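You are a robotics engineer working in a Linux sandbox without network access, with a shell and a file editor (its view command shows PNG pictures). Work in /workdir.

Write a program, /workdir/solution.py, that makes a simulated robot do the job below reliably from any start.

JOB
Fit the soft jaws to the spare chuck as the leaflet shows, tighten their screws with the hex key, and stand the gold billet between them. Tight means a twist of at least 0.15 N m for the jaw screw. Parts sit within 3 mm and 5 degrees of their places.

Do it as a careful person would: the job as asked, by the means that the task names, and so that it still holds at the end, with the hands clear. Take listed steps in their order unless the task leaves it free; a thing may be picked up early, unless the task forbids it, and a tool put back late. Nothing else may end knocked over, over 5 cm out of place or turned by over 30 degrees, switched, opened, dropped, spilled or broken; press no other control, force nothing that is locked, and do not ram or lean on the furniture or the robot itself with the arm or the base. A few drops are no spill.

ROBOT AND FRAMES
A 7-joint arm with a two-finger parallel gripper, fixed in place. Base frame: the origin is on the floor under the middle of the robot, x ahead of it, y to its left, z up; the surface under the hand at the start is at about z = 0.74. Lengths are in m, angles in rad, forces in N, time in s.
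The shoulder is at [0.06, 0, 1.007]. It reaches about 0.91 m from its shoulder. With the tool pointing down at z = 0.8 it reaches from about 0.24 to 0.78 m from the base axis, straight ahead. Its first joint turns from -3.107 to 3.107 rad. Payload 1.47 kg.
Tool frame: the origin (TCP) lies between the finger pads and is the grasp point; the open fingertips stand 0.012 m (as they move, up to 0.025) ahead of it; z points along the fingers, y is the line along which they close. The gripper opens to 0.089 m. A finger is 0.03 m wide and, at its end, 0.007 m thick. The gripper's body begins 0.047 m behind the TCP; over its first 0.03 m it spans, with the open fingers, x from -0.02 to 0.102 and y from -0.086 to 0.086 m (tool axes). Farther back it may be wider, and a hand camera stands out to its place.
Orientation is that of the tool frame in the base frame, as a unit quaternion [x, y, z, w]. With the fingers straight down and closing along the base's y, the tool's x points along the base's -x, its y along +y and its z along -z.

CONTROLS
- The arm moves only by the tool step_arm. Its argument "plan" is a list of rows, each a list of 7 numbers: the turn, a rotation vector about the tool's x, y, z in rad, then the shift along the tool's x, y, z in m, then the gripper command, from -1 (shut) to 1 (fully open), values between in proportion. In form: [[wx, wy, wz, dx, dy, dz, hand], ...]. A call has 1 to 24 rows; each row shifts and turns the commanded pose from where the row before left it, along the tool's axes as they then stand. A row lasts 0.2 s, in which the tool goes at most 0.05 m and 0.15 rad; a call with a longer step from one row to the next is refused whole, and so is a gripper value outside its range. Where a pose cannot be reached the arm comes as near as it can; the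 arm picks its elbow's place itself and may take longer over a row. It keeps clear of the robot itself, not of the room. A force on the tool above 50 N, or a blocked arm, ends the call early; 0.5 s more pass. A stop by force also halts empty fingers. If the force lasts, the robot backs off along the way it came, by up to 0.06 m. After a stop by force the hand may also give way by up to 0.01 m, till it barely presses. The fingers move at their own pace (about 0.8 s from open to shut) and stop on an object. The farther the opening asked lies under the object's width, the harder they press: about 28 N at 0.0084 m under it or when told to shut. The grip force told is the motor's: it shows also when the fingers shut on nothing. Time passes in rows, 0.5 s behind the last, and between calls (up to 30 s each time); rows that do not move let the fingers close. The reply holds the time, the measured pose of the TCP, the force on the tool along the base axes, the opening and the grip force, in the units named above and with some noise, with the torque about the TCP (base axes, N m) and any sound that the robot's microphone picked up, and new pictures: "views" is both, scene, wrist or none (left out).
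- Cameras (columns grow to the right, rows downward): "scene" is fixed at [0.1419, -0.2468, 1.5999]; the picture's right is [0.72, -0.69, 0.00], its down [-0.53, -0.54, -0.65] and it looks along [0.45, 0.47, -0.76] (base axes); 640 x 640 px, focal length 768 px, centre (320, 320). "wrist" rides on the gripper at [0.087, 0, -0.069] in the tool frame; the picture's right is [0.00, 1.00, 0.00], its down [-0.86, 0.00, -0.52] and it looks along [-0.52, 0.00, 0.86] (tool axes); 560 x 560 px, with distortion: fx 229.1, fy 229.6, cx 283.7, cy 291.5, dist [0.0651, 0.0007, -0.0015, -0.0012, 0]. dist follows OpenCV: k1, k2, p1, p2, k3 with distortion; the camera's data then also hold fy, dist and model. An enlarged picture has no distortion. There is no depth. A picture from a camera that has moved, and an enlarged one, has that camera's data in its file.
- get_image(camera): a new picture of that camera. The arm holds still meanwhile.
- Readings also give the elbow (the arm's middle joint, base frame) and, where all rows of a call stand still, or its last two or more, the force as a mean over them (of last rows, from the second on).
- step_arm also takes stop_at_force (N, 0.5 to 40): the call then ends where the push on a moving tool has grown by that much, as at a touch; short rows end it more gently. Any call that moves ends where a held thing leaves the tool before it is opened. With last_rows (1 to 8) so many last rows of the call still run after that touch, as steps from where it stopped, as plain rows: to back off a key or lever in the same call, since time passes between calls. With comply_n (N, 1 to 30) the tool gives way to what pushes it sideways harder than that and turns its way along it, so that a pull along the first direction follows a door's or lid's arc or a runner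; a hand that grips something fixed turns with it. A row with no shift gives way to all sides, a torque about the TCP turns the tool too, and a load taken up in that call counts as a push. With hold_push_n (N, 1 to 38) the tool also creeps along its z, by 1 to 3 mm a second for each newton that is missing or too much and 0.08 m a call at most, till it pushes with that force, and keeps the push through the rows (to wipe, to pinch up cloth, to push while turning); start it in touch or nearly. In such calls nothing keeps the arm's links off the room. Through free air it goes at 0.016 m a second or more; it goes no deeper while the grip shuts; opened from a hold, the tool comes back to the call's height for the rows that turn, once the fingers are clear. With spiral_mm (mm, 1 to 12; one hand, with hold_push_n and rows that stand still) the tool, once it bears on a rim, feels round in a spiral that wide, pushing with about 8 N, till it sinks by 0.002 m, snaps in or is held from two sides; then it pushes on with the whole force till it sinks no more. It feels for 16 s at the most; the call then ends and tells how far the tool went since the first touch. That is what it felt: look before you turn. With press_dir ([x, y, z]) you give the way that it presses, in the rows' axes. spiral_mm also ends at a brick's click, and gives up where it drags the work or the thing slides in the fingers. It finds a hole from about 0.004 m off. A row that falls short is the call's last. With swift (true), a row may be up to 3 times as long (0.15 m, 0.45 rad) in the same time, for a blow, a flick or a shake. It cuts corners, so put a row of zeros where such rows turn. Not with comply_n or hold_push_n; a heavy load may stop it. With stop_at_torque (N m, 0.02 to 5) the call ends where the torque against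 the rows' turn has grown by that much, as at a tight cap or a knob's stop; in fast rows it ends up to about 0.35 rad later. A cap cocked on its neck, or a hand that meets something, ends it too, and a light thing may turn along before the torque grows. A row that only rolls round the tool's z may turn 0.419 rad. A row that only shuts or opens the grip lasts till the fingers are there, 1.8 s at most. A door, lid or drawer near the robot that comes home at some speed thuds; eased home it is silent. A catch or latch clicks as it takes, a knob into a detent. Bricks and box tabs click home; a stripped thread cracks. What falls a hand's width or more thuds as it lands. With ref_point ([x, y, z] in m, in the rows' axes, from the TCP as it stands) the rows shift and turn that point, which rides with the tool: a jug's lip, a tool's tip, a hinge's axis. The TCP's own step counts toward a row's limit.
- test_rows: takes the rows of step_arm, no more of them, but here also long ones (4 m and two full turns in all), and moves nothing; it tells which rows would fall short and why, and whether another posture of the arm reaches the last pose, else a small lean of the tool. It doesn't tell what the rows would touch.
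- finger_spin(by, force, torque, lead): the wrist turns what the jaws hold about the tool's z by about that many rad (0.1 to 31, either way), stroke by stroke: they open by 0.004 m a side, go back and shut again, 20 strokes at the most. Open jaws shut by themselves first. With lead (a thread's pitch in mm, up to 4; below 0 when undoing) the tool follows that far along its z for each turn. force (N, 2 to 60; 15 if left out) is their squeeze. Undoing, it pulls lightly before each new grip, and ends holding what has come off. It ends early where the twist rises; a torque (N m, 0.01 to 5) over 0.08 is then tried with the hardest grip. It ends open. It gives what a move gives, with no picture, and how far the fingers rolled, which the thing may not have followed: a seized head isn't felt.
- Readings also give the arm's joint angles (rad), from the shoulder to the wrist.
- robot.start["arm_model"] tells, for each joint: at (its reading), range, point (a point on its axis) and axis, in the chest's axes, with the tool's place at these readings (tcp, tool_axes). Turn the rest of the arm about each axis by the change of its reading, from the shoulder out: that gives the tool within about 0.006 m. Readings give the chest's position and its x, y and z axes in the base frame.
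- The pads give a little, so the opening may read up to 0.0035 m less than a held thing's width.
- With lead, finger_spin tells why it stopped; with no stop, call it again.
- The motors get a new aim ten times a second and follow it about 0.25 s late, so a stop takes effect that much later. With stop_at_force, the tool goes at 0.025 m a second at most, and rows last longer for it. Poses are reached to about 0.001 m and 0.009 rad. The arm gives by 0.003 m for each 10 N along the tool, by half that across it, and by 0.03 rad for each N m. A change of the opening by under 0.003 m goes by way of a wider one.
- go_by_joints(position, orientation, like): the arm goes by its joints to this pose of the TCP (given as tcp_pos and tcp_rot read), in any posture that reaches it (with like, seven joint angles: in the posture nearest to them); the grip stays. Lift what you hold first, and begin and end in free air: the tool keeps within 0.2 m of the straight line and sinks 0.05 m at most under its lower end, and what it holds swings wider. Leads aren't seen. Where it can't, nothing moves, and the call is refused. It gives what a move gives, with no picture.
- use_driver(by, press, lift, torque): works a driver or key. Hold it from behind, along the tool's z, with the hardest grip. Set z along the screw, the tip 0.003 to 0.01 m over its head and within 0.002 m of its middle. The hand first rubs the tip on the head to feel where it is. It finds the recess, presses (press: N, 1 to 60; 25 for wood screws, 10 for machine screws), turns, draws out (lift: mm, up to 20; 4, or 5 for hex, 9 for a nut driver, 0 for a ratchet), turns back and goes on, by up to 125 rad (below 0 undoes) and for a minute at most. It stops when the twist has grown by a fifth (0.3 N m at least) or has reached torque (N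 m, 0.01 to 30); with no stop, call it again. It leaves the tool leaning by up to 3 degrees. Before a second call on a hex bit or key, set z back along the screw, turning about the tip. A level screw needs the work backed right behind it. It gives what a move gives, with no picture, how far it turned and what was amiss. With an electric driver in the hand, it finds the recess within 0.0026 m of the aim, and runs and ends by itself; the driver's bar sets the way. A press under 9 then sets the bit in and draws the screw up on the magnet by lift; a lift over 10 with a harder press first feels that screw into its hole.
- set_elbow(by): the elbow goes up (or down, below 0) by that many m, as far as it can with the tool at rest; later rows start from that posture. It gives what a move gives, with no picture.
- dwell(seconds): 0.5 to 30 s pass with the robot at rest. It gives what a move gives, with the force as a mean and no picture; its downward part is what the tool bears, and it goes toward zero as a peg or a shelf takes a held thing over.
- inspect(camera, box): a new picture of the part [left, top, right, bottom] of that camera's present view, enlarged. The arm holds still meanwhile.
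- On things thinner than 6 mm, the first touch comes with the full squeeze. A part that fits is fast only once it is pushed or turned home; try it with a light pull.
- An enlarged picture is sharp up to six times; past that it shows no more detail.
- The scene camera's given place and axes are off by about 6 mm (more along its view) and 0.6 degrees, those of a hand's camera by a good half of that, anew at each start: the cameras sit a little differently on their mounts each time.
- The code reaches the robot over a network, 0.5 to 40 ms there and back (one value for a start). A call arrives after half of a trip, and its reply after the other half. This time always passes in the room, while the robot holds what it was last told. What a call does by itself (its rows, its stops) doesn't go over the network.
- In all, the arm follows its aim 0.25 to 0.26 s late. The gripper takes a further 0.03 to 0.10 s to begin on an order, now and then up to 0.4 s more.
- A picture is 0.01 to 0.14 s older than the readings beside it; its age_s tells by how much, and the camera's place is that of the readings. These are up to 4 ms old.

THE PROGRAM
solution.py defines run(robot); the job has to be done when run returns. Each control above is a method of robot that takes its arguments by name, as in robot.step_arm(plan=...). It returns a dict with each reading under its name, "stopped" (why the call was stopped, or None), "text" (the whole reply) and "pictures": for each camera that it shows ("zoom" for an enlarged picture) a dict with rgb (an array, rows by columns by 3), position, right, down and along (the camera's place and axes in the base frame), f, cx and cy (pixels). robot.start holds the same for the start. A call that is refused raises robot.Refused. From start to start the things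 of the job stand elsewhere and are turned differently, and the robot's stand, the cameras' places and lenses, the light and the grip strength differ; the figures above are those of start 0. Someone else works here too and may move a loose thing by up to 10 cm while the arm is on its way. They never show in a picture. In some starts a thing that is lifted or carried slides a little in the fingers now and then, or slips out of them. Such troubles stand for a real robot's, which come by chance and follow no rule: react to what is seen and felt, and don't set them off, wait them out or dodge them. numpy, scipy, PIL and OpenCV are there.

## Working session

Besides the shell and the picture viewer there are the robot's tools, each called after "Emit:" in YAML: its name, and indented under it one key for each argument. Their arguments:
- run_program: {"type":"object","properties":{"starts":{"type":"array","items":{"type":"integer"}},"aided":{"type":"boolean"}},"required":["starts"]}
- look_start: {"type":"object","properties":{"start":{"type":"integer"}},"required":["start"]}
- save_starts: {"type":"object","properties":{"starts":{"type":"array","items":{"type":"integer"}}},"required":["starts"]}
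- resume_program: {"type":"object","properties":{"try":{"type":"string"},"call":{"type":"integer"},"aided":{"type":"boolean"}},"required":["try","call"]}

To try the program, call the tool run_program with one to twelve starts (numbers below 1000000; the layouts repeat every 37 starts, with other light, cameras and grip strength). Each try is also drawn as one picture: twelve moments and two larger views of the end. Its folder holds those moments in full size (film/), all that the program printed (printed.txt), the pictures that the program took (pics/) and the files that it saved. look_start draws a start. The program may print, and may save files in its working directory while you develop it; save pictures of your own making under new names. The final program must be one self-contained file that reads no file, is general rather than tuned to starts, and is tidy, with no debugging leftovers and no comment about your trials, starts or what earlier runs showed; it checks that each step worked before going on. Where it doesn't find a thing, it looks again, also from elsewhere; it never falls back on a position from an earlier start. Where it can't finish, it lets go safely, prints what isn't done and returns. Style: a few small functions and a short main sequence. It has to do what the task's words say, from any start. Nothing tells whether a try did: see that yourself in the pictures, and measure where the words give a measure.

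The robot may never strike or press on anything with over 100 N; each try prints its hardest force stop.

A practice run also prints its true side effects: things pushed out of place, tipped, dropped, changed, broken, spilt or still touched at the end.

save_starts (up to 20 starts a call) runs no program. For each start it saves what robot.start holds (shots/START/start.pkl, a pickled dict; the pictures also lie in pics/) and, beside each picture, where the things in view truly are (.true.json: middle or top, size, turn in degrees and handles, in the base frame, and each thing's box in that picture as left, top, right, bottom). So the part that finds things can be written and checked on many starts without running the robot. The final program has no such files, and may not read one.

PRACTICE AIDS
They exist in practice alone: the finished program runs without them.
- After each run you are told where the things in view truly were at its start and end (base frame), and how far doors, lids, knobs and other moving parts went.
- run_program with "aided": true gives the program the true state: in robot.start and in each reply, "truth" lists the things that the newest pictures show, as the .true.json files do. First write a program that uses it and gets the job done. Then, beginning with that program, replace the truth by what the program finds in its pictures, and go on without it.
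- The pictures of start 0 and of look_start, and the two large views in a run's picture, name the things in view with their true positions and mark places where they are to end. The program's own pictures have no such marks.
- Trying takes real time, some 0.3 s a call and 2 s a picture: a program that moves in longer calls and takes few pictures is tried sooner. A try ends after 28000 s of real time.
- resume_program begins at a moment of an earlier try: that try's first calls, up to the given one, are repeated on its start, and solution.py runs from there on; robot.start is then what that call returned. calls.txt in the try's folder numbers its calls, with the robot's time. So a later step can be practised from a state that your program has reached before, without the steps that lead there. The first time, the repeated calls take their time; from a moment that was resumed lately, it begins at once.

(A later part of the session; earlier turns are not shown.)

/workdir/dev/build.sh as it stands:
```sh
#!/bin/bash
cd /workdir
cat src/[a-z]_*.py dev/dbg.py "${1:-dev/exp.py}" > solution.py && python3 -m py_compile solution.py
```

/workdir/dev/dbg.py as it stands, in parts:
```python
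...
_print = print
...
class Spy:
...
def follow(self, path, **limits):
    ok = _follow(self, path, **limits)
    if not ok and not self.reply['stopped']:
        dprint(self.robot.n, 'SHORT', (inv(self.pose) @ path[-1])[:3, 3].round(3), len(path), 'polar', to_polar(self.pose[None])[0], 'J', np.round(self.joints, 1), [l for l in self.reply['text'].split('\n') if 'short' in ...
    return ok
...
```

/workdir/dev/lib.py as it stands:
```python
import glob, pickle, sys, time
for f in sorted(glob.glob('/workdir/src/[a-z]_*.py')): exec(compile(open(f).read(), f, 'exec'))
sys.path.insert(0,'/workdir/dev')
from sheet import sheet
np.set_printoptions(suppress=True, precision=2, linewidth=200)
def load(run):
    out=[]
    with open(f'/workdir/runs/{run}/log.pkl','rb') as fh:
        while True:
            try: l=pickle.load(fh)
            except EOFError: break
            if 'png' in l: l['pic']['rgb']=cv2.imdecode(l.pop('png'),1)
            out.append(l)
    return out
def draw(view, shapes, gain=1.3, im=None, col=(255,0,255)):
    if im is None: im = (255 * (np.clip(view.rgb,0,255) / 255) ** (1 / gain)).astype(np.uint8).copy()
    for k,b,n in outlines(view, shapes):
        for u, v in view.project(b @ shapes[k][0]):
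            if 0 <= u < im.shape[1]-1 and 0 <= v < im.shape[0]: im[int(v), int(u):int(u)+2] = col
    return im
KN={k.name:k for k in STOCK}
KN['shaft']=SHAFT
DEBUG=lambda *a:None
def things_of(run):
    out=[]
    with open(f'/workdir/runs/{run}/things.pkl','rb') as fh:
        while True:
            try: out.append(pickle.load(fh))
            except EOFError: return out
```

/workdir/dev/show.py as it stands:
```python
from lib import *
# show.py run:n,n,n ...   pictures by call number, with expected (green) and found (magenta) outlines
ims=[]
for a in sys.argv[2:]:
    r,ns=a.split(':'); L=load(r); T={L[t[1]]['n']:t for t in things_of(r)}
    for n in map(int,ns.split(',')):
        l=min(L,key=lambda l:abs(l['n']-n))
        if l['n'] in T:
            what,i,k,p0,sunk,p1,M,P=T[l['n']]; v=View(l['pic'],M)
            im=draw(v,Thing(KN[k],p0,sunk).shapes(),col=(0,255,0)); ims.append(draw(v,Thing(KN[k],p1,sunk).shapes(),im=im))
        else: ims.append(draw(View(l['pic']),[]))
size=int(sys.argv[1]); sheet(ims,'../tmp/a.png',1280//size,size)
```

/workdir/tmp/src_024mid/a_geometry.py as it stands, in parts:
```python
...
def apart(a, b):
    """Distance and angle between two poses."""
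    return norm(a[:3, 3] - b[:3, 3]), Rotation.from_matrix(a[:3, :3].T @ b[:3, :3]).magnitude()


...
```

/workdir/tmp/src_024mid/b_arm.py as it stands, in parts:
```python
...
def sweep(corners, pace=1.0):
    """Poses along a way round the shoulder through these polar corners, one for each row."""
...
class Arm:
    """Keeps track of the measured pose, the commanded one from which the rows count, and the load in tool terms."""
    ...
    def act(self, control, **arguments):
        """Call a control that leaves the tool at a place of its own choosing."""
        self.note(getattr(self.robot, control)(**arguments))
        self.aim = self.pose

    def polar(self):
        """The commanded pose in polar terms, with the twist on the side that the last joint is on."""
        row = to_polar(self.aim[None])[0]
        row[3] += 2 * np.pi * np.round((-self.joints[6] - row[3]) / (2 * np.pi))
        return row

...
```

Emit:
run_program:
  starts: [0,1,11,17]
  aided: true

```text
start 0: the program ran to its end; ended at 1780 s after 1155 calls; force stops 0; side effects: none; picture: runs/026_start0/film.png
truly, at the start (base frame, m): brass drive key middle [0.555, 0.365, 0.749], turned -109.0 degrees; soft jaw middle [0.635, 0.329, 0.755], turned 17.0 degrees; brass drive key middle [0.461, 0.37, 0.749], turned -32.0 degrees; soft jaw middle [0.806, 0.417, 0.755], turned -2.0 degrees; brass drive key middle [0.713, 0.339, 0.749], turned -1.0 degrees; soft jaw middle [0.661, 0.432, 0.755], turned 13.0 degrees; anodized setting billet middle [0.716, -0.028, 0.77], turned -66.0 degrees; jaw screw middle [0.545, -0.023, 0.767], turned -67.0 degrees; jaw screw middle [0.564, -0.065, 0.767], turned -67.0 degrees; jaw screw middle [0.582, -0.107, 0.767], turned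 -67.0 degrees
truly, at the end (base frame, m): soft jaw middle [0.687, 0.17, 0.835], turned 0.0 degrees; soft jaw middle [0.617, 0.13, 0.835], turned -120.0 degrees; soft jaw middle [0.617, 0.21, 0.835], turned 120.0 degrees; anodized setting billet middle [0.641, 0.171, 0.864], turned -33.0 degrees; jaw screw middle [0.62, 0.205, 0.832], turned -38.0 degrees; jaw screw middle [0.62, 0.136, 0.832], turned -67.0 degrees; jaw screw middle [0.68, 0.17, 0.832], turned -63.0 degrees; screw rack middle [0.564, -0.065, 0.754], turned -67.0 degrees
Done.

start 1: the program ran to its end; ended at 1738 s after 1073 calls; force stops 0; side effects: none; picture: runs/026_start1/film.png
truly, at the start (base frame, m): brass drive key middle [0.42, 0.369, 0.749], turned 61.0 degrees; soft jaw middle [0.702, 0.386, 0.755], turned 17.0 degrees; brass drive key middle [0.533, 0.423, 0.749], turned -13.0 degrees; soft jaw middle [0.611, 0.442, 0.755], turned -34.0 degrees; brass drive key middle [0.516, 0.459, 0.749], turned -8.0 degrees; soft jaw middle [0.547, 0.572, 0.755], turned 2.0 degrees; anodized setting billet middle [0.705, 0.04, 0.77], turned 9.0 degrees; jaw screw middle [0.562, 0.052, 0.767], turned -57.0 degrees; jaw screw middle [0.587, 0.014, 0.767], turned -57.0 degrees; jaw screw middle [0.612, -0.025, 0.767], turned -57.0 degrees; screw rack middle [0.587, 0.014, 0.754], turned -57.0 degrees
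truly, at the end (base frame, m): soft jaw middle [0.637, 0.221, 0.835], turned 0.0 degrees; soft jaw middle [0.567, 0.18, 0.835], turned -120.0 degrees; soft jaw middle [0.567, 0.261, 0.835], turned 120.0 degrees; anodized setting billet middle [0.591, 0.221, 0.864], turned 62.0 degrees; jaw screw middle [0.57, 0.255, 0.832], turned -45.0 degrees; jaw screw middle [0.63, 0.22, 0.832], turned -16.0 degrees; jaw screw middle [0.57, 0.186, 0.832], turned -76.0 degrees; red-handled hex key middle [0.718, -0.041, 0.804], turned -109.0 degrees; screw rack middle [0.587, 0.014, 0.754], turned -57.0 degrees; key holder middle [0.718, -0.041, 0.76], turned -109.0 degrees
stopped in row 8: the held thing left the tool; the commanded pose is now the measured one; looking again
Done.

start 11: the program ran to its end; ended at 1941 s after 996 calls; force stops 0; side effects: none; picture: runs/026_start11/film.png
truly, at the start (base frame, m): brass drive key middle [0.565, 0.166, 0.749], turned 9.0 degrees; soft jaw middle [0.721, 0.22, 0.755], turned -9.0 degrees; brass drive key middle [0.645, 0.263, 0.749], turned -20.0 degrees; soft jaw middle [0.731, 0.275, 0.755], turned 0.0 degrees; brass drive key middle [0.601, 0.294, 0.749], turned 108.0 degrees; soft jaw middle [0.73, 0.33, 0.755], turned 1.0 degrees; anodized setting billet middle [0.73, -0.167, 0.77], turned -155.0 degrees; jaw screw middle [0.614, -0.211, 0.767], turned -66.0 degrees; jaw screw middle [0.632, -0.253, 0.767], turned -66.0 degrees; jaw screw middle [0.651, -0.295, 0.767], turned -66.0 degrees; screw rack middle [0.632, -0.253, 0.754], turned -66.0 degrees
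truly, at the end (base frame, m): soft jaw middle [0.736, 0.021, 0.835], turned 0.0 degrees; soft jaw middle [0.667, -0.02, 0.835], turned -120.0 degrees; soft jaw middle [0.667, 0.06, 0.835], turned 120.0 degrees; anodized setting billet middle [0.819, -0.125, 0.77], turned -165.0 degrees; jaw screw middle [0.67, 0.055, 0.84], turned -32.0 degrees; jaw screw middle [0.73, 0.02, 0.837], turned -82.0 degrees; jaw screw middle [0.67, -0.014, 0.832], turned -52.0 degrees; screw rack middle [0.613, -0.251, 0.754], turned -63.0 degrees
the hex key is not where it should be; looking again
the hex key is not where it should be; looking again
the hex key is not where it should be; looking again
there is no clear way; looking again
the arm fell short; looking again
there is no way to take the hex key; looking again
there is no way to take the hex key; looking again
there is no way to take the hex key; looking again
there is no way to take the hex key; looking again
there is no way to take the hex key; looking again
Not done: tighten a screw, tighten a screw, put the hex key back, stand the billet between the jaws

start 17: the program ran to its end; ended at 1617 s after 1001 calls; force stops 0; side effects: none; picture: runs/026_start17/film.png
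truly, at the start (base frame, m): brass drive key middle [0.465, 0.398, 0.749], turned 8.0 degrees; soft jaw middle [0.601, 0.466, 0.755], turned -17.0 degrees; brass drive key middle [0.582, 0.556, 0.749], turned 2.0 degrees; soft jaw middle [0.672, 0.547, 0.755], turned 4.0 degrees; brass drive key middle [0.414, 0.545, 0.749], turned 43.0 degrees; soft jaw middle [0.621, 0.648, 0.755], turned -10.0 degrees; anodized setting billet middle [0.64, 0.058, 0.77], turned -85.0 degrees; jaw screw middle [0.501, 0.071, 0.767], turned -93.0 degrees; jaw screw middle [0.499, 0.025, 0.767], turned -93.0 degrees; jaw screw middle [0.497, -0.021, 0.767], turned -93.0 degrees; screw rack middle [0.499, 0.025, 0.754], turned -93.0 degrees
truly, at the end (base frame, m): soft jaw middle [0.636, 0.271, 0.835], turned 0.0 degrees; soft jaw middle [0.567, 0.31, 0.835], turned 121.0 degrees; soft jaw middle [0.568, 0.23, 0.835], turned -120.0 degrees; anodized setting billet middle [0.59, 0.27, 0.864], turned -70.0 degrees; jaw screw middle [0.57, 0.236, 0.832], turned -74.0 degrees; jaw screw middle [0.57, 0.305, 0.832], turned -75.0 degrees; jaw screw middle [0.63, 0.27, 0.832], turned -63.0 degrees; red-handled hex key middle [0.554, -0.141, 0.804], turned -98.0 degrees; screw rack middle [0.499, 0.025, 0.754], turned -93.0 degrees; key holder middle [0.554, -0.141, 0.76], turned -97.0 degrees
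the fingers did not close on the key; looking again
Done.
```

```bash
cd /workdir; dev/lg 026_start0 0 99999 150 | grep -v "  grip\| see \|  lowered" | sed 's/ screws .*//' | head -42; echo; dev/lg 026_start11 0 99999 190 | grep -v "  grip\|  lowered\|twist\|head" | sed 's/ screws .*//' | awk '$1+0>600 || /^>>/' | head -60
```

```text
62 t=124.0 sank {'went': [-0.0014, -0.0003, 0.0002]} p [0.7008, 0.1696, 0.8463] gap 0.0118
62 t124   spiral [-2.2 -0.5 -0.5] F [-0.2, 0.5, 0.5]
372 t504   tip [  3.2   0.1 110.9] change [ 3.8 -0.9 -0. ] pitch -2.0 err [-1.9  0.8 -0.5 -0.1]
380 t511     head [ 0.5 -0.2  0.4] F [-0.3, 0.2, -0.3] M [0.01, 0.02, 0.02] J3 0.1
381 t516     twist [-0.1 -1.   0.1] F [-0.6, -0.5, 6.3] M [-0.02, 0.12, 0.01] J3 -0.2
382 t521     twist [ 0.4  0.1 -0.5] F [-1.5, 0.4, 7.2] M [-0.03, 0.14, -0.02] J3 -0.6
388 t535   tip [  3.2  -0.1 110.9] change [ 0.5 -0.9 -0. ] pitch -2.2 err [-1.2  0.8 -0.5 -0.3]
404 t548     head [ 0.6  0.9 -0.6] F [-0.4, 0.0, 0.9] M [-0.03, 0.01, -0.03] J3 0.2
405 t554     twist [ 1.8  0.2 -1.3] F [-0.1, -1.8, 5.5] M [-0.21, 0.07, 0.03] J3 -0.2
406 t559     twist [ 0.9  1.  -1.7] F [-0.9, 0.6, 5.1] M [0.04, 0.11, 0.01] J3 -0.5
412 t573   tip [  3.3  -0.4 110.9] change [ 0.1 -0.1 -0. ] pitch -2.2 err [-1.5  0.3 -0.5  0.4]
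428 t586     head [-0.7  1.4 -1.7] F [-0.1, 0.5, 0.3] M [0.0, 0.02, 0.02] J3 0.2
429 t592     twist [ 0.7  0.  -2.1] F [-0.7, -1.1, 5.4] M [-0.08, 0.06, 0.0] J3 -0.1
430 t597     twist [-0.3  0.6 -2.6] F [-1.1, -0.1, 5.6] M [0.0, 0.17, 0.0] J3 -0.5
436 t611   tip [  3.3  -0.6 110.8] change [ 0.1 -0.3 -0. ] pitch -2.2 err [-1.2  1.  -0.5  0.2]
440 t616     head [-1.5  0.2 -2.5] F [0.1, -0.1, 0.7] M [-0.02, 0.03, 0.01] J3 0.2
441 t621     twist [-0.5  0.5 -3. ] F [0.4, -0.1, 5.8] M [0.07, 0.02, 0.03] J3 -0.1
442 t626     twist [-0.2  0.9 -3.4] F [0.2, 0.6, 5.4] M [0.0, -0.06, -0.05] J3 -0.5
448 t640   tip [  3.1  -0.2 113.4] change [-0.3  0.4  0. ] pitch -2.1 err [-1.8  0.9 -0.5  0.2]
464 t654     head [ 0.5 -0.4 -3.4] F [0.4, -0.9, 1.2] M [-0.02, -0.05, 0.0] J3 0.2
465 t659     twist [ 0.6 -0.9 -4.1] F [0.0, -0.7, 6.6] M [-0.05, 0.11, -0.03] J3 -0.1
466 t664     twist [-0.2 -0.3 -4.6] F [-1.8, 0.5, 5.0] M [0.02, 0.12, 0.02] J3 -0.5
472 t678   tip [  2.9  -0.3 124.5] change [-0.1  0.6  0. ] pitch -2.1 err [-0.2  0.2 -0.5  0.3]
481 t692   tip [  2.1  11.6 124.8] change [-0.9 11.9  0.2] pitch -1.6 err [ 5.4 -2.6 -0.9 -0.4]
489 t702   tip [ -1.3   0.9 124.8] change [ -3.4 -10.7   1.2] pitch 0.2 err [-1.2 -0.5 -0.8 -0.2]
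522 t741   tip [  4.2  -0.3 117.6] change [ 4.2 -0.2 -0. ] pitch -2.3 err [-1.5 -0.2 -0.5 -0.4]
538 t755     head [ 0.5  0.6 -4.4] F [-0.1, -0.1, 0.1] M [0.01, -0.04, 0.0] J3 0.2
539 t760     twist [ 1.9 -0.5 -4.7] F [0.5, -0.6, 4.6] M [-0.12, -0.05, -0.03] J3 -0.1
540 t765     twist [ -0.1  -0.8 -10.3] F [-0.7, -1.8, 5.6] M [-0.23, 0.19, -0.01] J3 -0.5
546 t780   tip [  6.7  -0.  123.7] change [ 2.2  0.2 -0.1] pitch -3.5 err [-1.  -0.5 -0.5  0.4]
562 t793     head [ 0.  -0.4 -5.4] F [-0.5, -0.4, 0.2] M [0.01, 0.0, 0.02] J3 0.2
563 t799     twist [ 0.7 -0.6 -6. ] F [-0.1, -1.6, 4.4] M [-0.11, 0.04, 0.0] J3 -0.1
564 t804     twist [-0.2 -0.1 -6.4] F [-1.7, -1.0, 3.4] M [-0.02, 0.15, -0.03] J3 -0.5
570 t818   tip [  6.6  -0.1 123.6] change [-0.1  0.1  0. ] pitch -3.4 err [-1.2  0.4 -0.5 -0.1]
575 t824     head [ 0.1 -1.2 -6.4] F [-0.6, -1.1, 0.0] M [0.04, 0.01, 0.02] J3 0.2
576 t829     twist [ 0.6 -1.6 -6.8] F [-0.2, -1.4, 4.3] M [-0.08, 0.05, 0.0] J3 -0.1
577 t834     twist [ 1.4 -0.3 -7.6] F [-0.5, 0.7, 4.8] M [0.05, 0.09, -0.02] J3 -0.5
583 t848   tip [  6.8   0.6 123.4] change [ 0.6 -0.3 -0. ] pitch -3.7 err [-1.   0.4 -0.5  0.5]
596 t860     head [ 1.1 -0.4 -7.1] F [0.9, -0.4, -0.2] M [0.02, -0.02, -0.02] J3 0.2
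597 t866     twist [ 3.6 -0.4 -7.3] F [-0.6, 0.3, 5.3] M [0.02, -0.04, 0.01] J3 -0.1
598 t=867.5 the torque grew by the amount asked  p [0.6233, 0.2045, 0.9723] gap 0.018
598 t868     twist [  3.   -0.8 -11.9] F [0.5, 0.0, 0.9] M [-0.01, -0.07, -0.01] J3 -0.2

602 t917   tip [  3.6   0.1 128.4] change [-0.   0.3  0. ] pitch -1.6 err [-1.6  2.1 -0.2  0.1]
607 t927 see screw rack moved [ 0.1 -0. ] 0.0 share 0.64 err [ 0.6  0.5 -0.2 -0.2]
611 t931   tip [ -0.4 -13.2 128.4] change [ -4.1 -13.1  -0.1] pitch 0.5 err [ 1.1  4.7 -0.7  0.2]
625 t=959.6  {'went': [0.0009, 0.0003, -0.0015]} p [0.6149, -0.2041, 0.8936] gap 0.0179
625 t960   spiral [ 0.8  0.9 18.9] F [-3.5, -0.2, 8.7]
626 t=976.3  {'went': [-0.0029, -0.0004, -0.0006]} p [0.6124, -0.2042, 0.8929] gap 0.0179
626 t976   spiral [-1.7  0.8 18.2] F [1.3, -0.6, 6.8]
630 t979 see screw rack moved [-1.7 -0.2] 0.3 share 0.69 err [ 0.9  0.3 -0.2  0.1]
634 t983   tip [  4.7   1.7 126.9] change [ 5.5 14.6  2. ] pitch -2.3 err [ 5.9 -2.  -0.8  1. ]
652 t=1014.6  {'went': [-0.001, -0.0007, -0.0019]} p [0.6121, -0.2088, 0.8922] gap 0.0179
652 t1015   spiral [-0.8 -0.9 19.5] F [0.6, 0.4, 6.9]
653 t=1031.4  {'went': [0.0011, 0.0005, -0.0041]} p [0.6132, -0.2079, 0.8882] gap 0.0179
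653 t1031   spiral [ 0.3  0.  15.5] F [-0.5, 0.3, 7.1]
659 SHORT [ 0.    0.   -0.01] 1 polar [-0.58  0.54  0.87  0.19 -0.02  0.04]
669 t1046 see hex key moved [ -1.5 -10. ] 1.3 share 0.23 err [-16.6  -5.5  17.8  -2.8]
>> the hex key is not where it should be; looking again
691 t1087 examine hex key [-163. -347.  -57.] up [0. 1. 0.] -> [ 0.62  0.78 -0.02] [0.12 0.62] err [ -0.6 -12.2 -25.5  85.7]
699 t1112 examine hex key [ -35. -270.  -57.] up [0. 1. 0.] -> [-0.18  0.98 -0.01] [0.33 0.42] err [118.3  55.2 -12.6  44.6]
707 t1136 examine hex key [-159. -328.   35.] up [0. 1. 0.] -> [0.12 0.91 0.4 ] [0.06 0.6 ] err [  1.1   9.   20.5 -79.8]
715 t1158 examine hex key [  33. -107.  -57.] up [0. 1. 0.] -> [-0.76  0.65 -0.01] [0.61 0.36] err [138.7 217.3 -31.1 -71.1]
721 t1177 examine hex key [-33. 107. -57.] up [0. 1. 0.] -> [ 0.74  0.67 -0.01] [0.07 0.57] err None
738 SHORT [ 0.   -0.    0.01] 7 polar [ 0.11  0.65  1.07 -0.1  -0.03 -0.35]
745 t1248 examine hex key [ -35. -270.  -57.] up [0. 1. 0.] -> [-0.1   1.   -0.01] [0.21 0.4 ] err [123.1  50.2 -25.2  44.8]
753 t1276 examine hex key [-163. -347.  -57.] up [0. 1. 0.] -> [0.57 0.72 0.39] [0.03 0.61] err [  3.9 -30.4 -55.5 -63.3]
761 t1301 examine hex key [ -38. -266.  -57.] up [0. 1. 0.] -> [ 0.04  1.   -0.01] [0.31 0.4 ] err [116.8  64.3 -18.2  44.7]
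769 t1325 examine hex key [-161. -336.   -8.] up [0. 1. 0.] -> [0.31 0.89 0.33] [0.05 0.64] err [ -1.2  -4.2 -10.8 -77.2]
773 t1345 see hex key moved [-7.7  1.9] 5.2 share 0.13 err [-10.1  -7.1 -10.8 -82.5]
>> the hex key is not where it should be; looking again
796 t1389 examine hex key [-163. -347.  -57.] up [0. 1. 0.] -> [ 0.72  0.69 -0.07] [0.05 0.63] err [  4.6 -15.3 -27.3  81.5]
800 t1425 see hex key moved [-10.6 -14.3] 6.0 share 0.19 err [ -4.  -23.9 -27.3  87.5]
>> the hex key is not where it should be; looking again
823 t1468 examine hex key [-163. -347.  -57.] up [0. 1. 0.] -> [0.8  0.49 0.35] [0.06 0.41] err [  2.4 -28.8 -57.8 -52.8]
831 t1496 examine hex key [-160. -330.   23.] up [0. 1. 0.] -> [0.71 0.62 0.33] [0.06 0.75] err [ -1.6   6.6  12.5 -63.8]
>> there is no clear way; looking again
855 t1554 examine hex key [-163. -347.  -57.] up [0. 1. 0.] -> [-0.25  0.92 -0.29] [0.09 0.56] err [ -1.  -11.8 -24.3  83. ]
862 t1577 examine hex key [ -34. -108.  -57.] up [0. 1. 0.] -> [-0.9   0.35  0.25] [0.6  0.04] err [142.7 228.4 -54.8  67.4]
869 t1598 examine hex key [ -35. -269.  -57.] up [0. 1. 0.] -> [-0.18  0.98 -0.  ] [0.22 0.43] err [106.5  78.6 -12.3  44.6]
875 t1620 examine hex key [-20. 107. -57.] up [0. 1. 0.] -> [-0.92  0.3  -0.25] [0.13 0.48] err None
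883 t1649 examine hex key [ -37. -259.  -57.] up [0. 1. 0.] -> [-0.82  0.31  0.47] [0.08 0.43] err [119.2  45.3 -50.8   3.3]
902 t=1710.8  {'out of reach, approached as far as the arm can': 'row 20 (row 20: joint 1 at its end (1 is at the shoulder); short by 0.022 m and 0.035 rad)'} p [0.4986, -0.3551, 0.8879] gap
902 SHORT [-0.1   0.01 -0.02] 23 polar [-0.68  0.56  0.89  1.25  0.58 -0.09]
906 t1719 examine hex key [-163. -347.  -57.] up [0. 1. 0.] -> [-0.99  0.12 -0.04] [0.86] err [  1.2  -9.8 -19.8 -76. ]
908 SHORT [-0.   -0.    0.02] 20 polar [-0.6   0.61  0.84  0.22  0.12  0.06]
>> the arm fell short; looking again
909 SHORT [ 0.    0.   -0.02] 3 polar [-0.59  0.61  0.85  0.21  0.11  0.06]
931 t1782 examine hex key [-116. -297.   -2.] up [0. 0. 1.] -> [ 0.  1. -0.] [0.93 0.69] err [-0.8  0.2  0.  -0. ]
>> there is no way to take the hex key; looking again
>> there is no way to take the hex key; looking again
>> there is no way to take the hex key; looking again
>> there is no way to take the hex key; looking again
>> there is no way to take the hex key; looking again
>> Not done: tighten a screw, tighten a screw, put the hex key back, stand the billet between the jaws
```

```bash
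cd /workdir && grep -h "SHORT\|out of reach" runs/026_*/dbg.txt | cut -c1-330; dev/lg 026_start11 652 670 200; cd dev; python3 show.py 320 026_start11:611,634,669,687,691,703,707,931 026_start0:481,489,472,372
```

```text
659 SHORT [ 0.    0.   -0.01] 1 polar [-0.58  0.54  0.87  0.19 -0.02  0.04] J [-0.5  0.4 -0.   1.8 -0.   1.  -0.2] []
738 SHORT [ 0.   -0.    0.01] 7 polar [ 0.11  0.65  1.07 -0.1  -0.03 -0.35] J [-0.4  0.4  0.7  1.5 -0.3  1.   0.3] []
   [902 t=1710.8 step_arm]  {'out of reach, approached as far as the arm can': 'row 20 (row 20: joint 1 at its end (1 is at the shoulder); short by 0.022 m and 0.035 rad)'} p [0.4986, -0.3551, 0.8879] gap 0.0281 J [-3.1 -1.2  1.6  1.7  1.6  1.9 -2.1]
902 SHORT [-0.1   0.01 -0.02] 23 polar [-0.68  0.56  0.89  1.25  0.58 -0.09] J [-3.1 -1.2  1.6  1.7  1.6  1.9 -2.1] ['out of reach, approached as far as the arm can: row 20 (row 20: joint 1 at its end (1 is at the shoulder); short by 0.022 m and 0.035 rad)']
908 SHORT [-0.   -0.    0.02] 20 polar [-0.6   0.61  0.84  0.22  0.12  0.06] J [-3.  -1.2  1.8  1.4  1.2  1.5 -0.8] []
909 SHORT [ 0.    0.   -0.02] 3 polar [-0.59  0.61  0.85  0.21  0.11  0.06] J [-3.  -1.2  1.8  1.4  1.2  1.6 -0.8] []
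652 t=1014.6  {'went': [-0.001, -0.0007, -0.0019]} p [0.6121, -0.2088, 0.8922] gap 0.0179
652 t1015   spiral [-0.8 -0.9 19.5] F [0.6, 0.4, 6.9]
653 t=1031.4  {'went': [0.0011, 0.0005, -0.0041]} p [0.6132, -0.2079, 0.8882] gap 0.0179
653 t1031   spiral [ 0.3  0.  15.5] F [-0.5, 0.3, 7.1]
659 SHORT [ 0.    0.   -0.01] 1 polar [-0.58  0.54  0.87  0.19 -0.02  0.04]
665 t1042   lowered [-0.1 -0.5 -3.4] F [-0.5, 0.0, -0.1]
669 t1046 see hex key moved [ -1.5 -10. ] 1.3 share 0.23 err [-16.6  -5.5  17.8  -2.8]
>> the hex key is not where it should be; looking again
```

View /workdir/tmp/a.png

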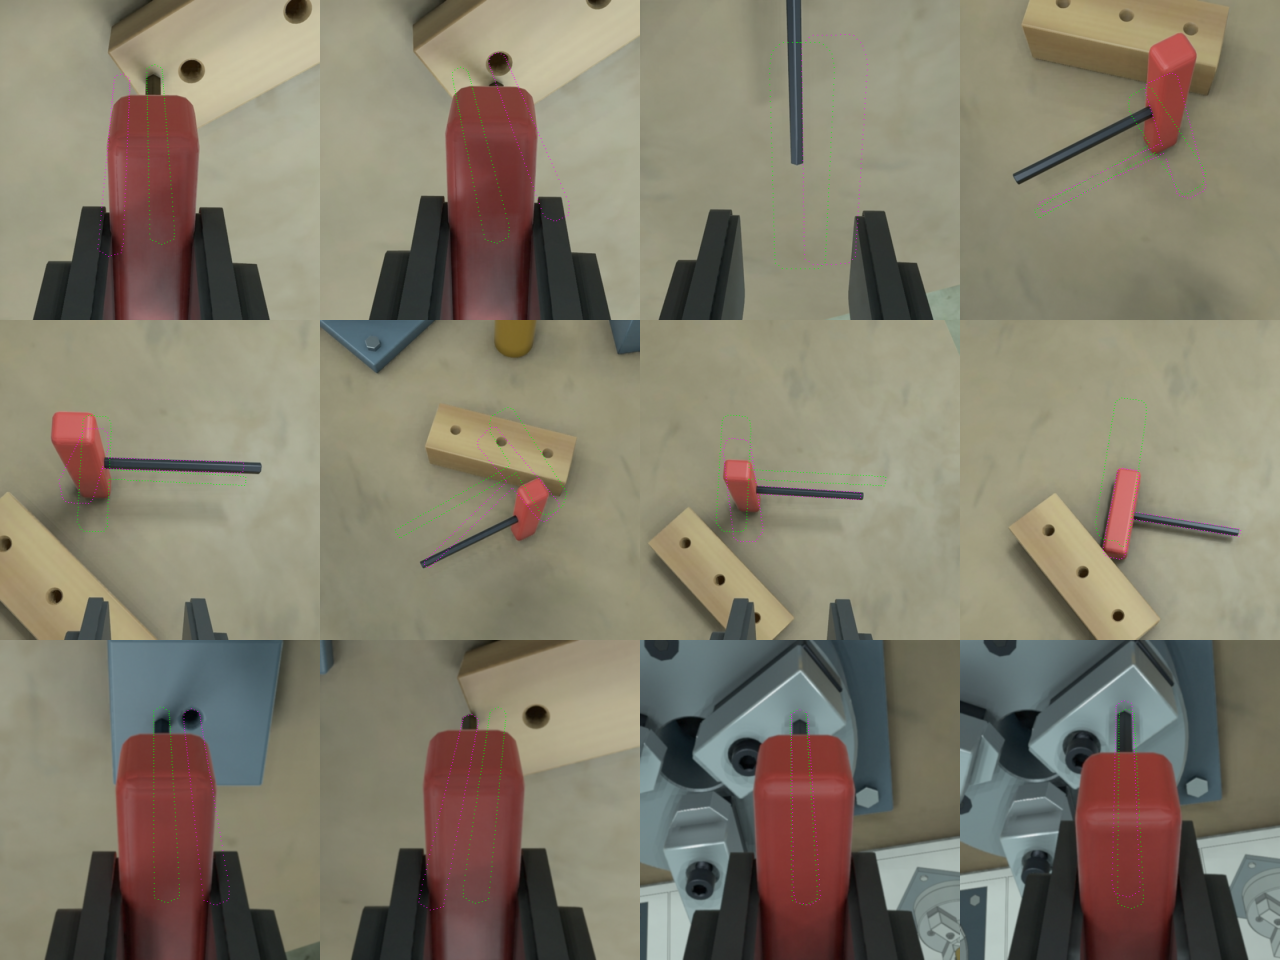

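```bash
cd /workdir && grep -h "heard" runs/026_*/dbg.txt | cut -c1-120; grep -h "torque grew" -A1 runs/026_*/dbg.txt | grep twist | cut -c1-120; cat > dev/e3.py <<'EOF'
def run(robot):
    arm = Arm(Spy(robot))
    def show(w): _print(w, np.round(arm.joints, 2), 'elbow', arm.reply['elbow'], 'miss', ((arm.pose - goal)[:3, 3] * 1000).round(1), f'{apart(arm.pose, goal)[1]:.3f}', arm.reply['t'])
    for rows in ([[0.5,0.6,0.95,2.6,0,0]], [[0.5,0.6,0.95,-1.3,0.6,-0.1]], [[0.0,0.6,0.95,1.3,-0.6,-0.1],[0,0.45,0.95,-1.3,0.6,-0.1]], [[0,0.4,1.1,2,0,0]], [[0.3,0.36,1.1,-2,0,0]], [[0.3,0.7,0.9,0,0,-0.5]]):
        arm.follow(sweep([arm.polar()] + [np.array(r, float) for r in rows])); goal = arm.pose
        show('moved')
        arm.act('set_elbow', by=0.3); show('  set')
    _print(arm.reply['text'][:600])
EOF
dev/build.sh dev/e3.py
```

```text
598 t868     twist [  3.   -0.8 -11.9] F [0.5, 0.0, 0.9] M [-0.01, -0.07, -0.01] J3 -0.2
881 t1308     twist [  2.5  -1.9 -10.2] F [-1.0, 0.4, 0.7] M [0.0, -0.04, 0.01] J3 -0.1
1107 t1700     twist [  1.   -0.2 -12.1] F [0.1, 0.3, 0.4] M [0.01, 0.01, 0.0] J3 0.2
601 t965     twist [  0.9  -0.1 -12.1] F [0.9, -0.5, 0.8] M [0.0, -0.01, 0.01] J3 0.3
832 t1348     twist [  0.5  -0.2 -12.2] F [-0.2, -0.9, 0.3] M [-0.03, 0.01, 0.01] J3 0.1
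1012 t1661     twist [ -0.4  -0.2 -12.3] F [-1.1, 0.0, 0.3] M [-0.06, 0.03, 0.01] J3 -0.0
534 t804     twist [  0.6  -0.4 -12.2] F [1.2, -0.5, 0.3] M [0.03, -0.06, 0.01] J3 0.2
612 t940     twist [  0.4  -1.7 -12.3] F [0.3, -0.8, -0.4] M [0.0, -0.03, 0.02] J3 0.1
785 t1255     twist [  1.6  -2.5 -11.6] F [-0.1, 0.2, -0.3] M [0.02, 0.05, -0.01] J3 -0.3
941 t1541     twist [ -1.    0.4 -11.9] F [-0.1, 0.9, 1.0] M [0.05, -0.05, -0.01] J3 0.1
```

Emit:
run_program:
  starts: [0]
  aided: true

```text
start 0: the program ran to its end; ended at 45 s after 17 calls; force stops 0; side effects: none; picture: runs/027_start0/film.png
truly, at the start (base frame, m): brass drive key middle [0.555, 0.365, 0.749], turned -109.0 degrees; soft jaw middle [0.635, 0.329, 0.755], turned 17.0 degrees; brass drive key middle [0.461, 0.37, 0.749], turned -32.0 degrees; soft jaw middle [0.806, 0.417, 0.755], turned -2.0 degrees; brass drive key middle [0.713, 0.339, 0.749], turned -1.0 degrees; soft jaw middle [0.661, 0.432, 0.755], turned 13.0 degrees; anodized setting billet middle [0.716, -0.028, 0.77], turned -66.0 degrees; jaw screw middle [0.545, -0.023, 0.767], turned -67.0 degrees; jaw screw middle [0.564, -0.065, 0.767], turned -67.0 degrees; jaw screw middle [0.582, -0.107, 0.767], turned -67.0 degrees
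truly, at the end (base frame, m): brass drive key middle [0.555, 0.365, 0.749], turned -109.0 degrees; soft jaw middle [0.635, 0.329, 0.755], turned 17.0 degrees; soft jaw middle [0.806, 0.417, 0.755], turned -2.0 degrees; brass drive key middle [0.713, 0.339, 0.749], turned -1.0 degrees; soft jaw middle [0.661, 0.432, 0.755], turned 13.0 degrees; anodized setting billet middle [0.716, -0.028, 0.77], turned -66.0 degrees; jaw screw middle [0.545, -0.023, 0.767], turned -67.0 degrees; jaw screw middle [0.564, -0.065, 0.767], turned -67.0 degrees; jaw screw middle [0.582, -0.107, 0.767], turned -67.0 degrees; leaflet middle [0.87, 0.16, 0.873], turned -88.0 degrees; screw rack middle [0.564, -0.065, 0.754], turned -67.0 degrees
moved [ 0.57  0.47 -0.09  1.47  0.05  1.21 -2.62] elbow [0.2134, 0.0922, 1.2449] miss [0. 0. 0.] 0.000 2.2
  set [ 0.57  0.47 -0.09  1.47  0.05  1.21 -2.62] elbow [0.2134, 0.0922, 1.2449] miss [-0.3 -0.7 -0.7] 0.002 3.0
moved [ 0.66  0.5  -0.5   1.55  0.86  1.35  0.72] elbow [0.2156, 0.0916, 1.2437] miss [0. 0. 0.] 0.000 10.5
  set [ 0.45  0.46 -0.22  1.56  0.73  1.28  0.78] elbow [0.2216, 0.0656, 1.2445] miss [-0.6  0.7 -0.1] 0.009 11.6
moved [ 0.2  -0.   -0.47  2.18  0.67  1.14  0.68] elbow [0.1106, -0.0145, 1.3018] miss [0. 0. 0.] 0.000 23.2
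  set [ 0.2  -0.   -0.47  2.18  0.67  1.14  0.68] elbow [0.1106, -0.0145, 1.3018] miss [0.1 0.1 0. ] 0.003 24.1
moved [ 0.53 -0.29 -0.45  1.92 -0.11  1.48 -1.89] elbow [0.0415, -0.0399, 1.3036] miss [0. 0. 0.] 0.000 30.6
  set [ 0.53 -0.29 -0.45  1.92 -0.11  1.48 -1.88] elbow [0.0415, -0.0399, 1.3036] miss [ 0.1 -0.3  0.2] 0.003 31.4
moved [ 0.07 -0.4   0.18  2.05  0.06  1.49  1.94] elbow [-0.0092, 0.007, 1.2949] miss [0. 0. 0.] 0.000 39.5
  set [ 0.07 -0.41  0.18  2.05  0.06  1.49  1.94] elbow [-0.0092, 0.007, 1.2949] miss [0.2 0.  0.4] 0.003 40.3
moved [ 0.12  0.56  0.2   1.67 -0.22  0.43  0.14] elbow [0.2581, 0.0349, 1.2263] miss [0. 0. 0.] 0.000 44.4
  set [ 0.12  0.56  0.2   1.67 -0.21  0.43  0.14] elbow [0.2573, 0.0333, 1.2261] miss [-0.3 -0.4  0.1] 0.005 45.3
t: 45.3
tcp_pos: [0.731, 0.205, 0.9004]
tcp_rot: [0.959, 0.143, 0.243, -0.037]
contact_force: [0.7, -0.1, -0.3]
moment: [-0.03, 0.02, 0.0]
finger_gap: 0.0886
grip_force: 0.0
joint angles: [0.12, 0.564, 0.199, 1.67, -0.213, 0.426, 0.138]
elbow: [0.2573, 0.0333, 1.2261]
out of reach, approached as far as the arm can: row 1
chest position: [-0.0001, -0.0, 1.007]
chest axes: [[1.0, 0.0, 0.0], [0.0, 1.0, 0.0], [0.0, 0.0, 1.0]]
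```

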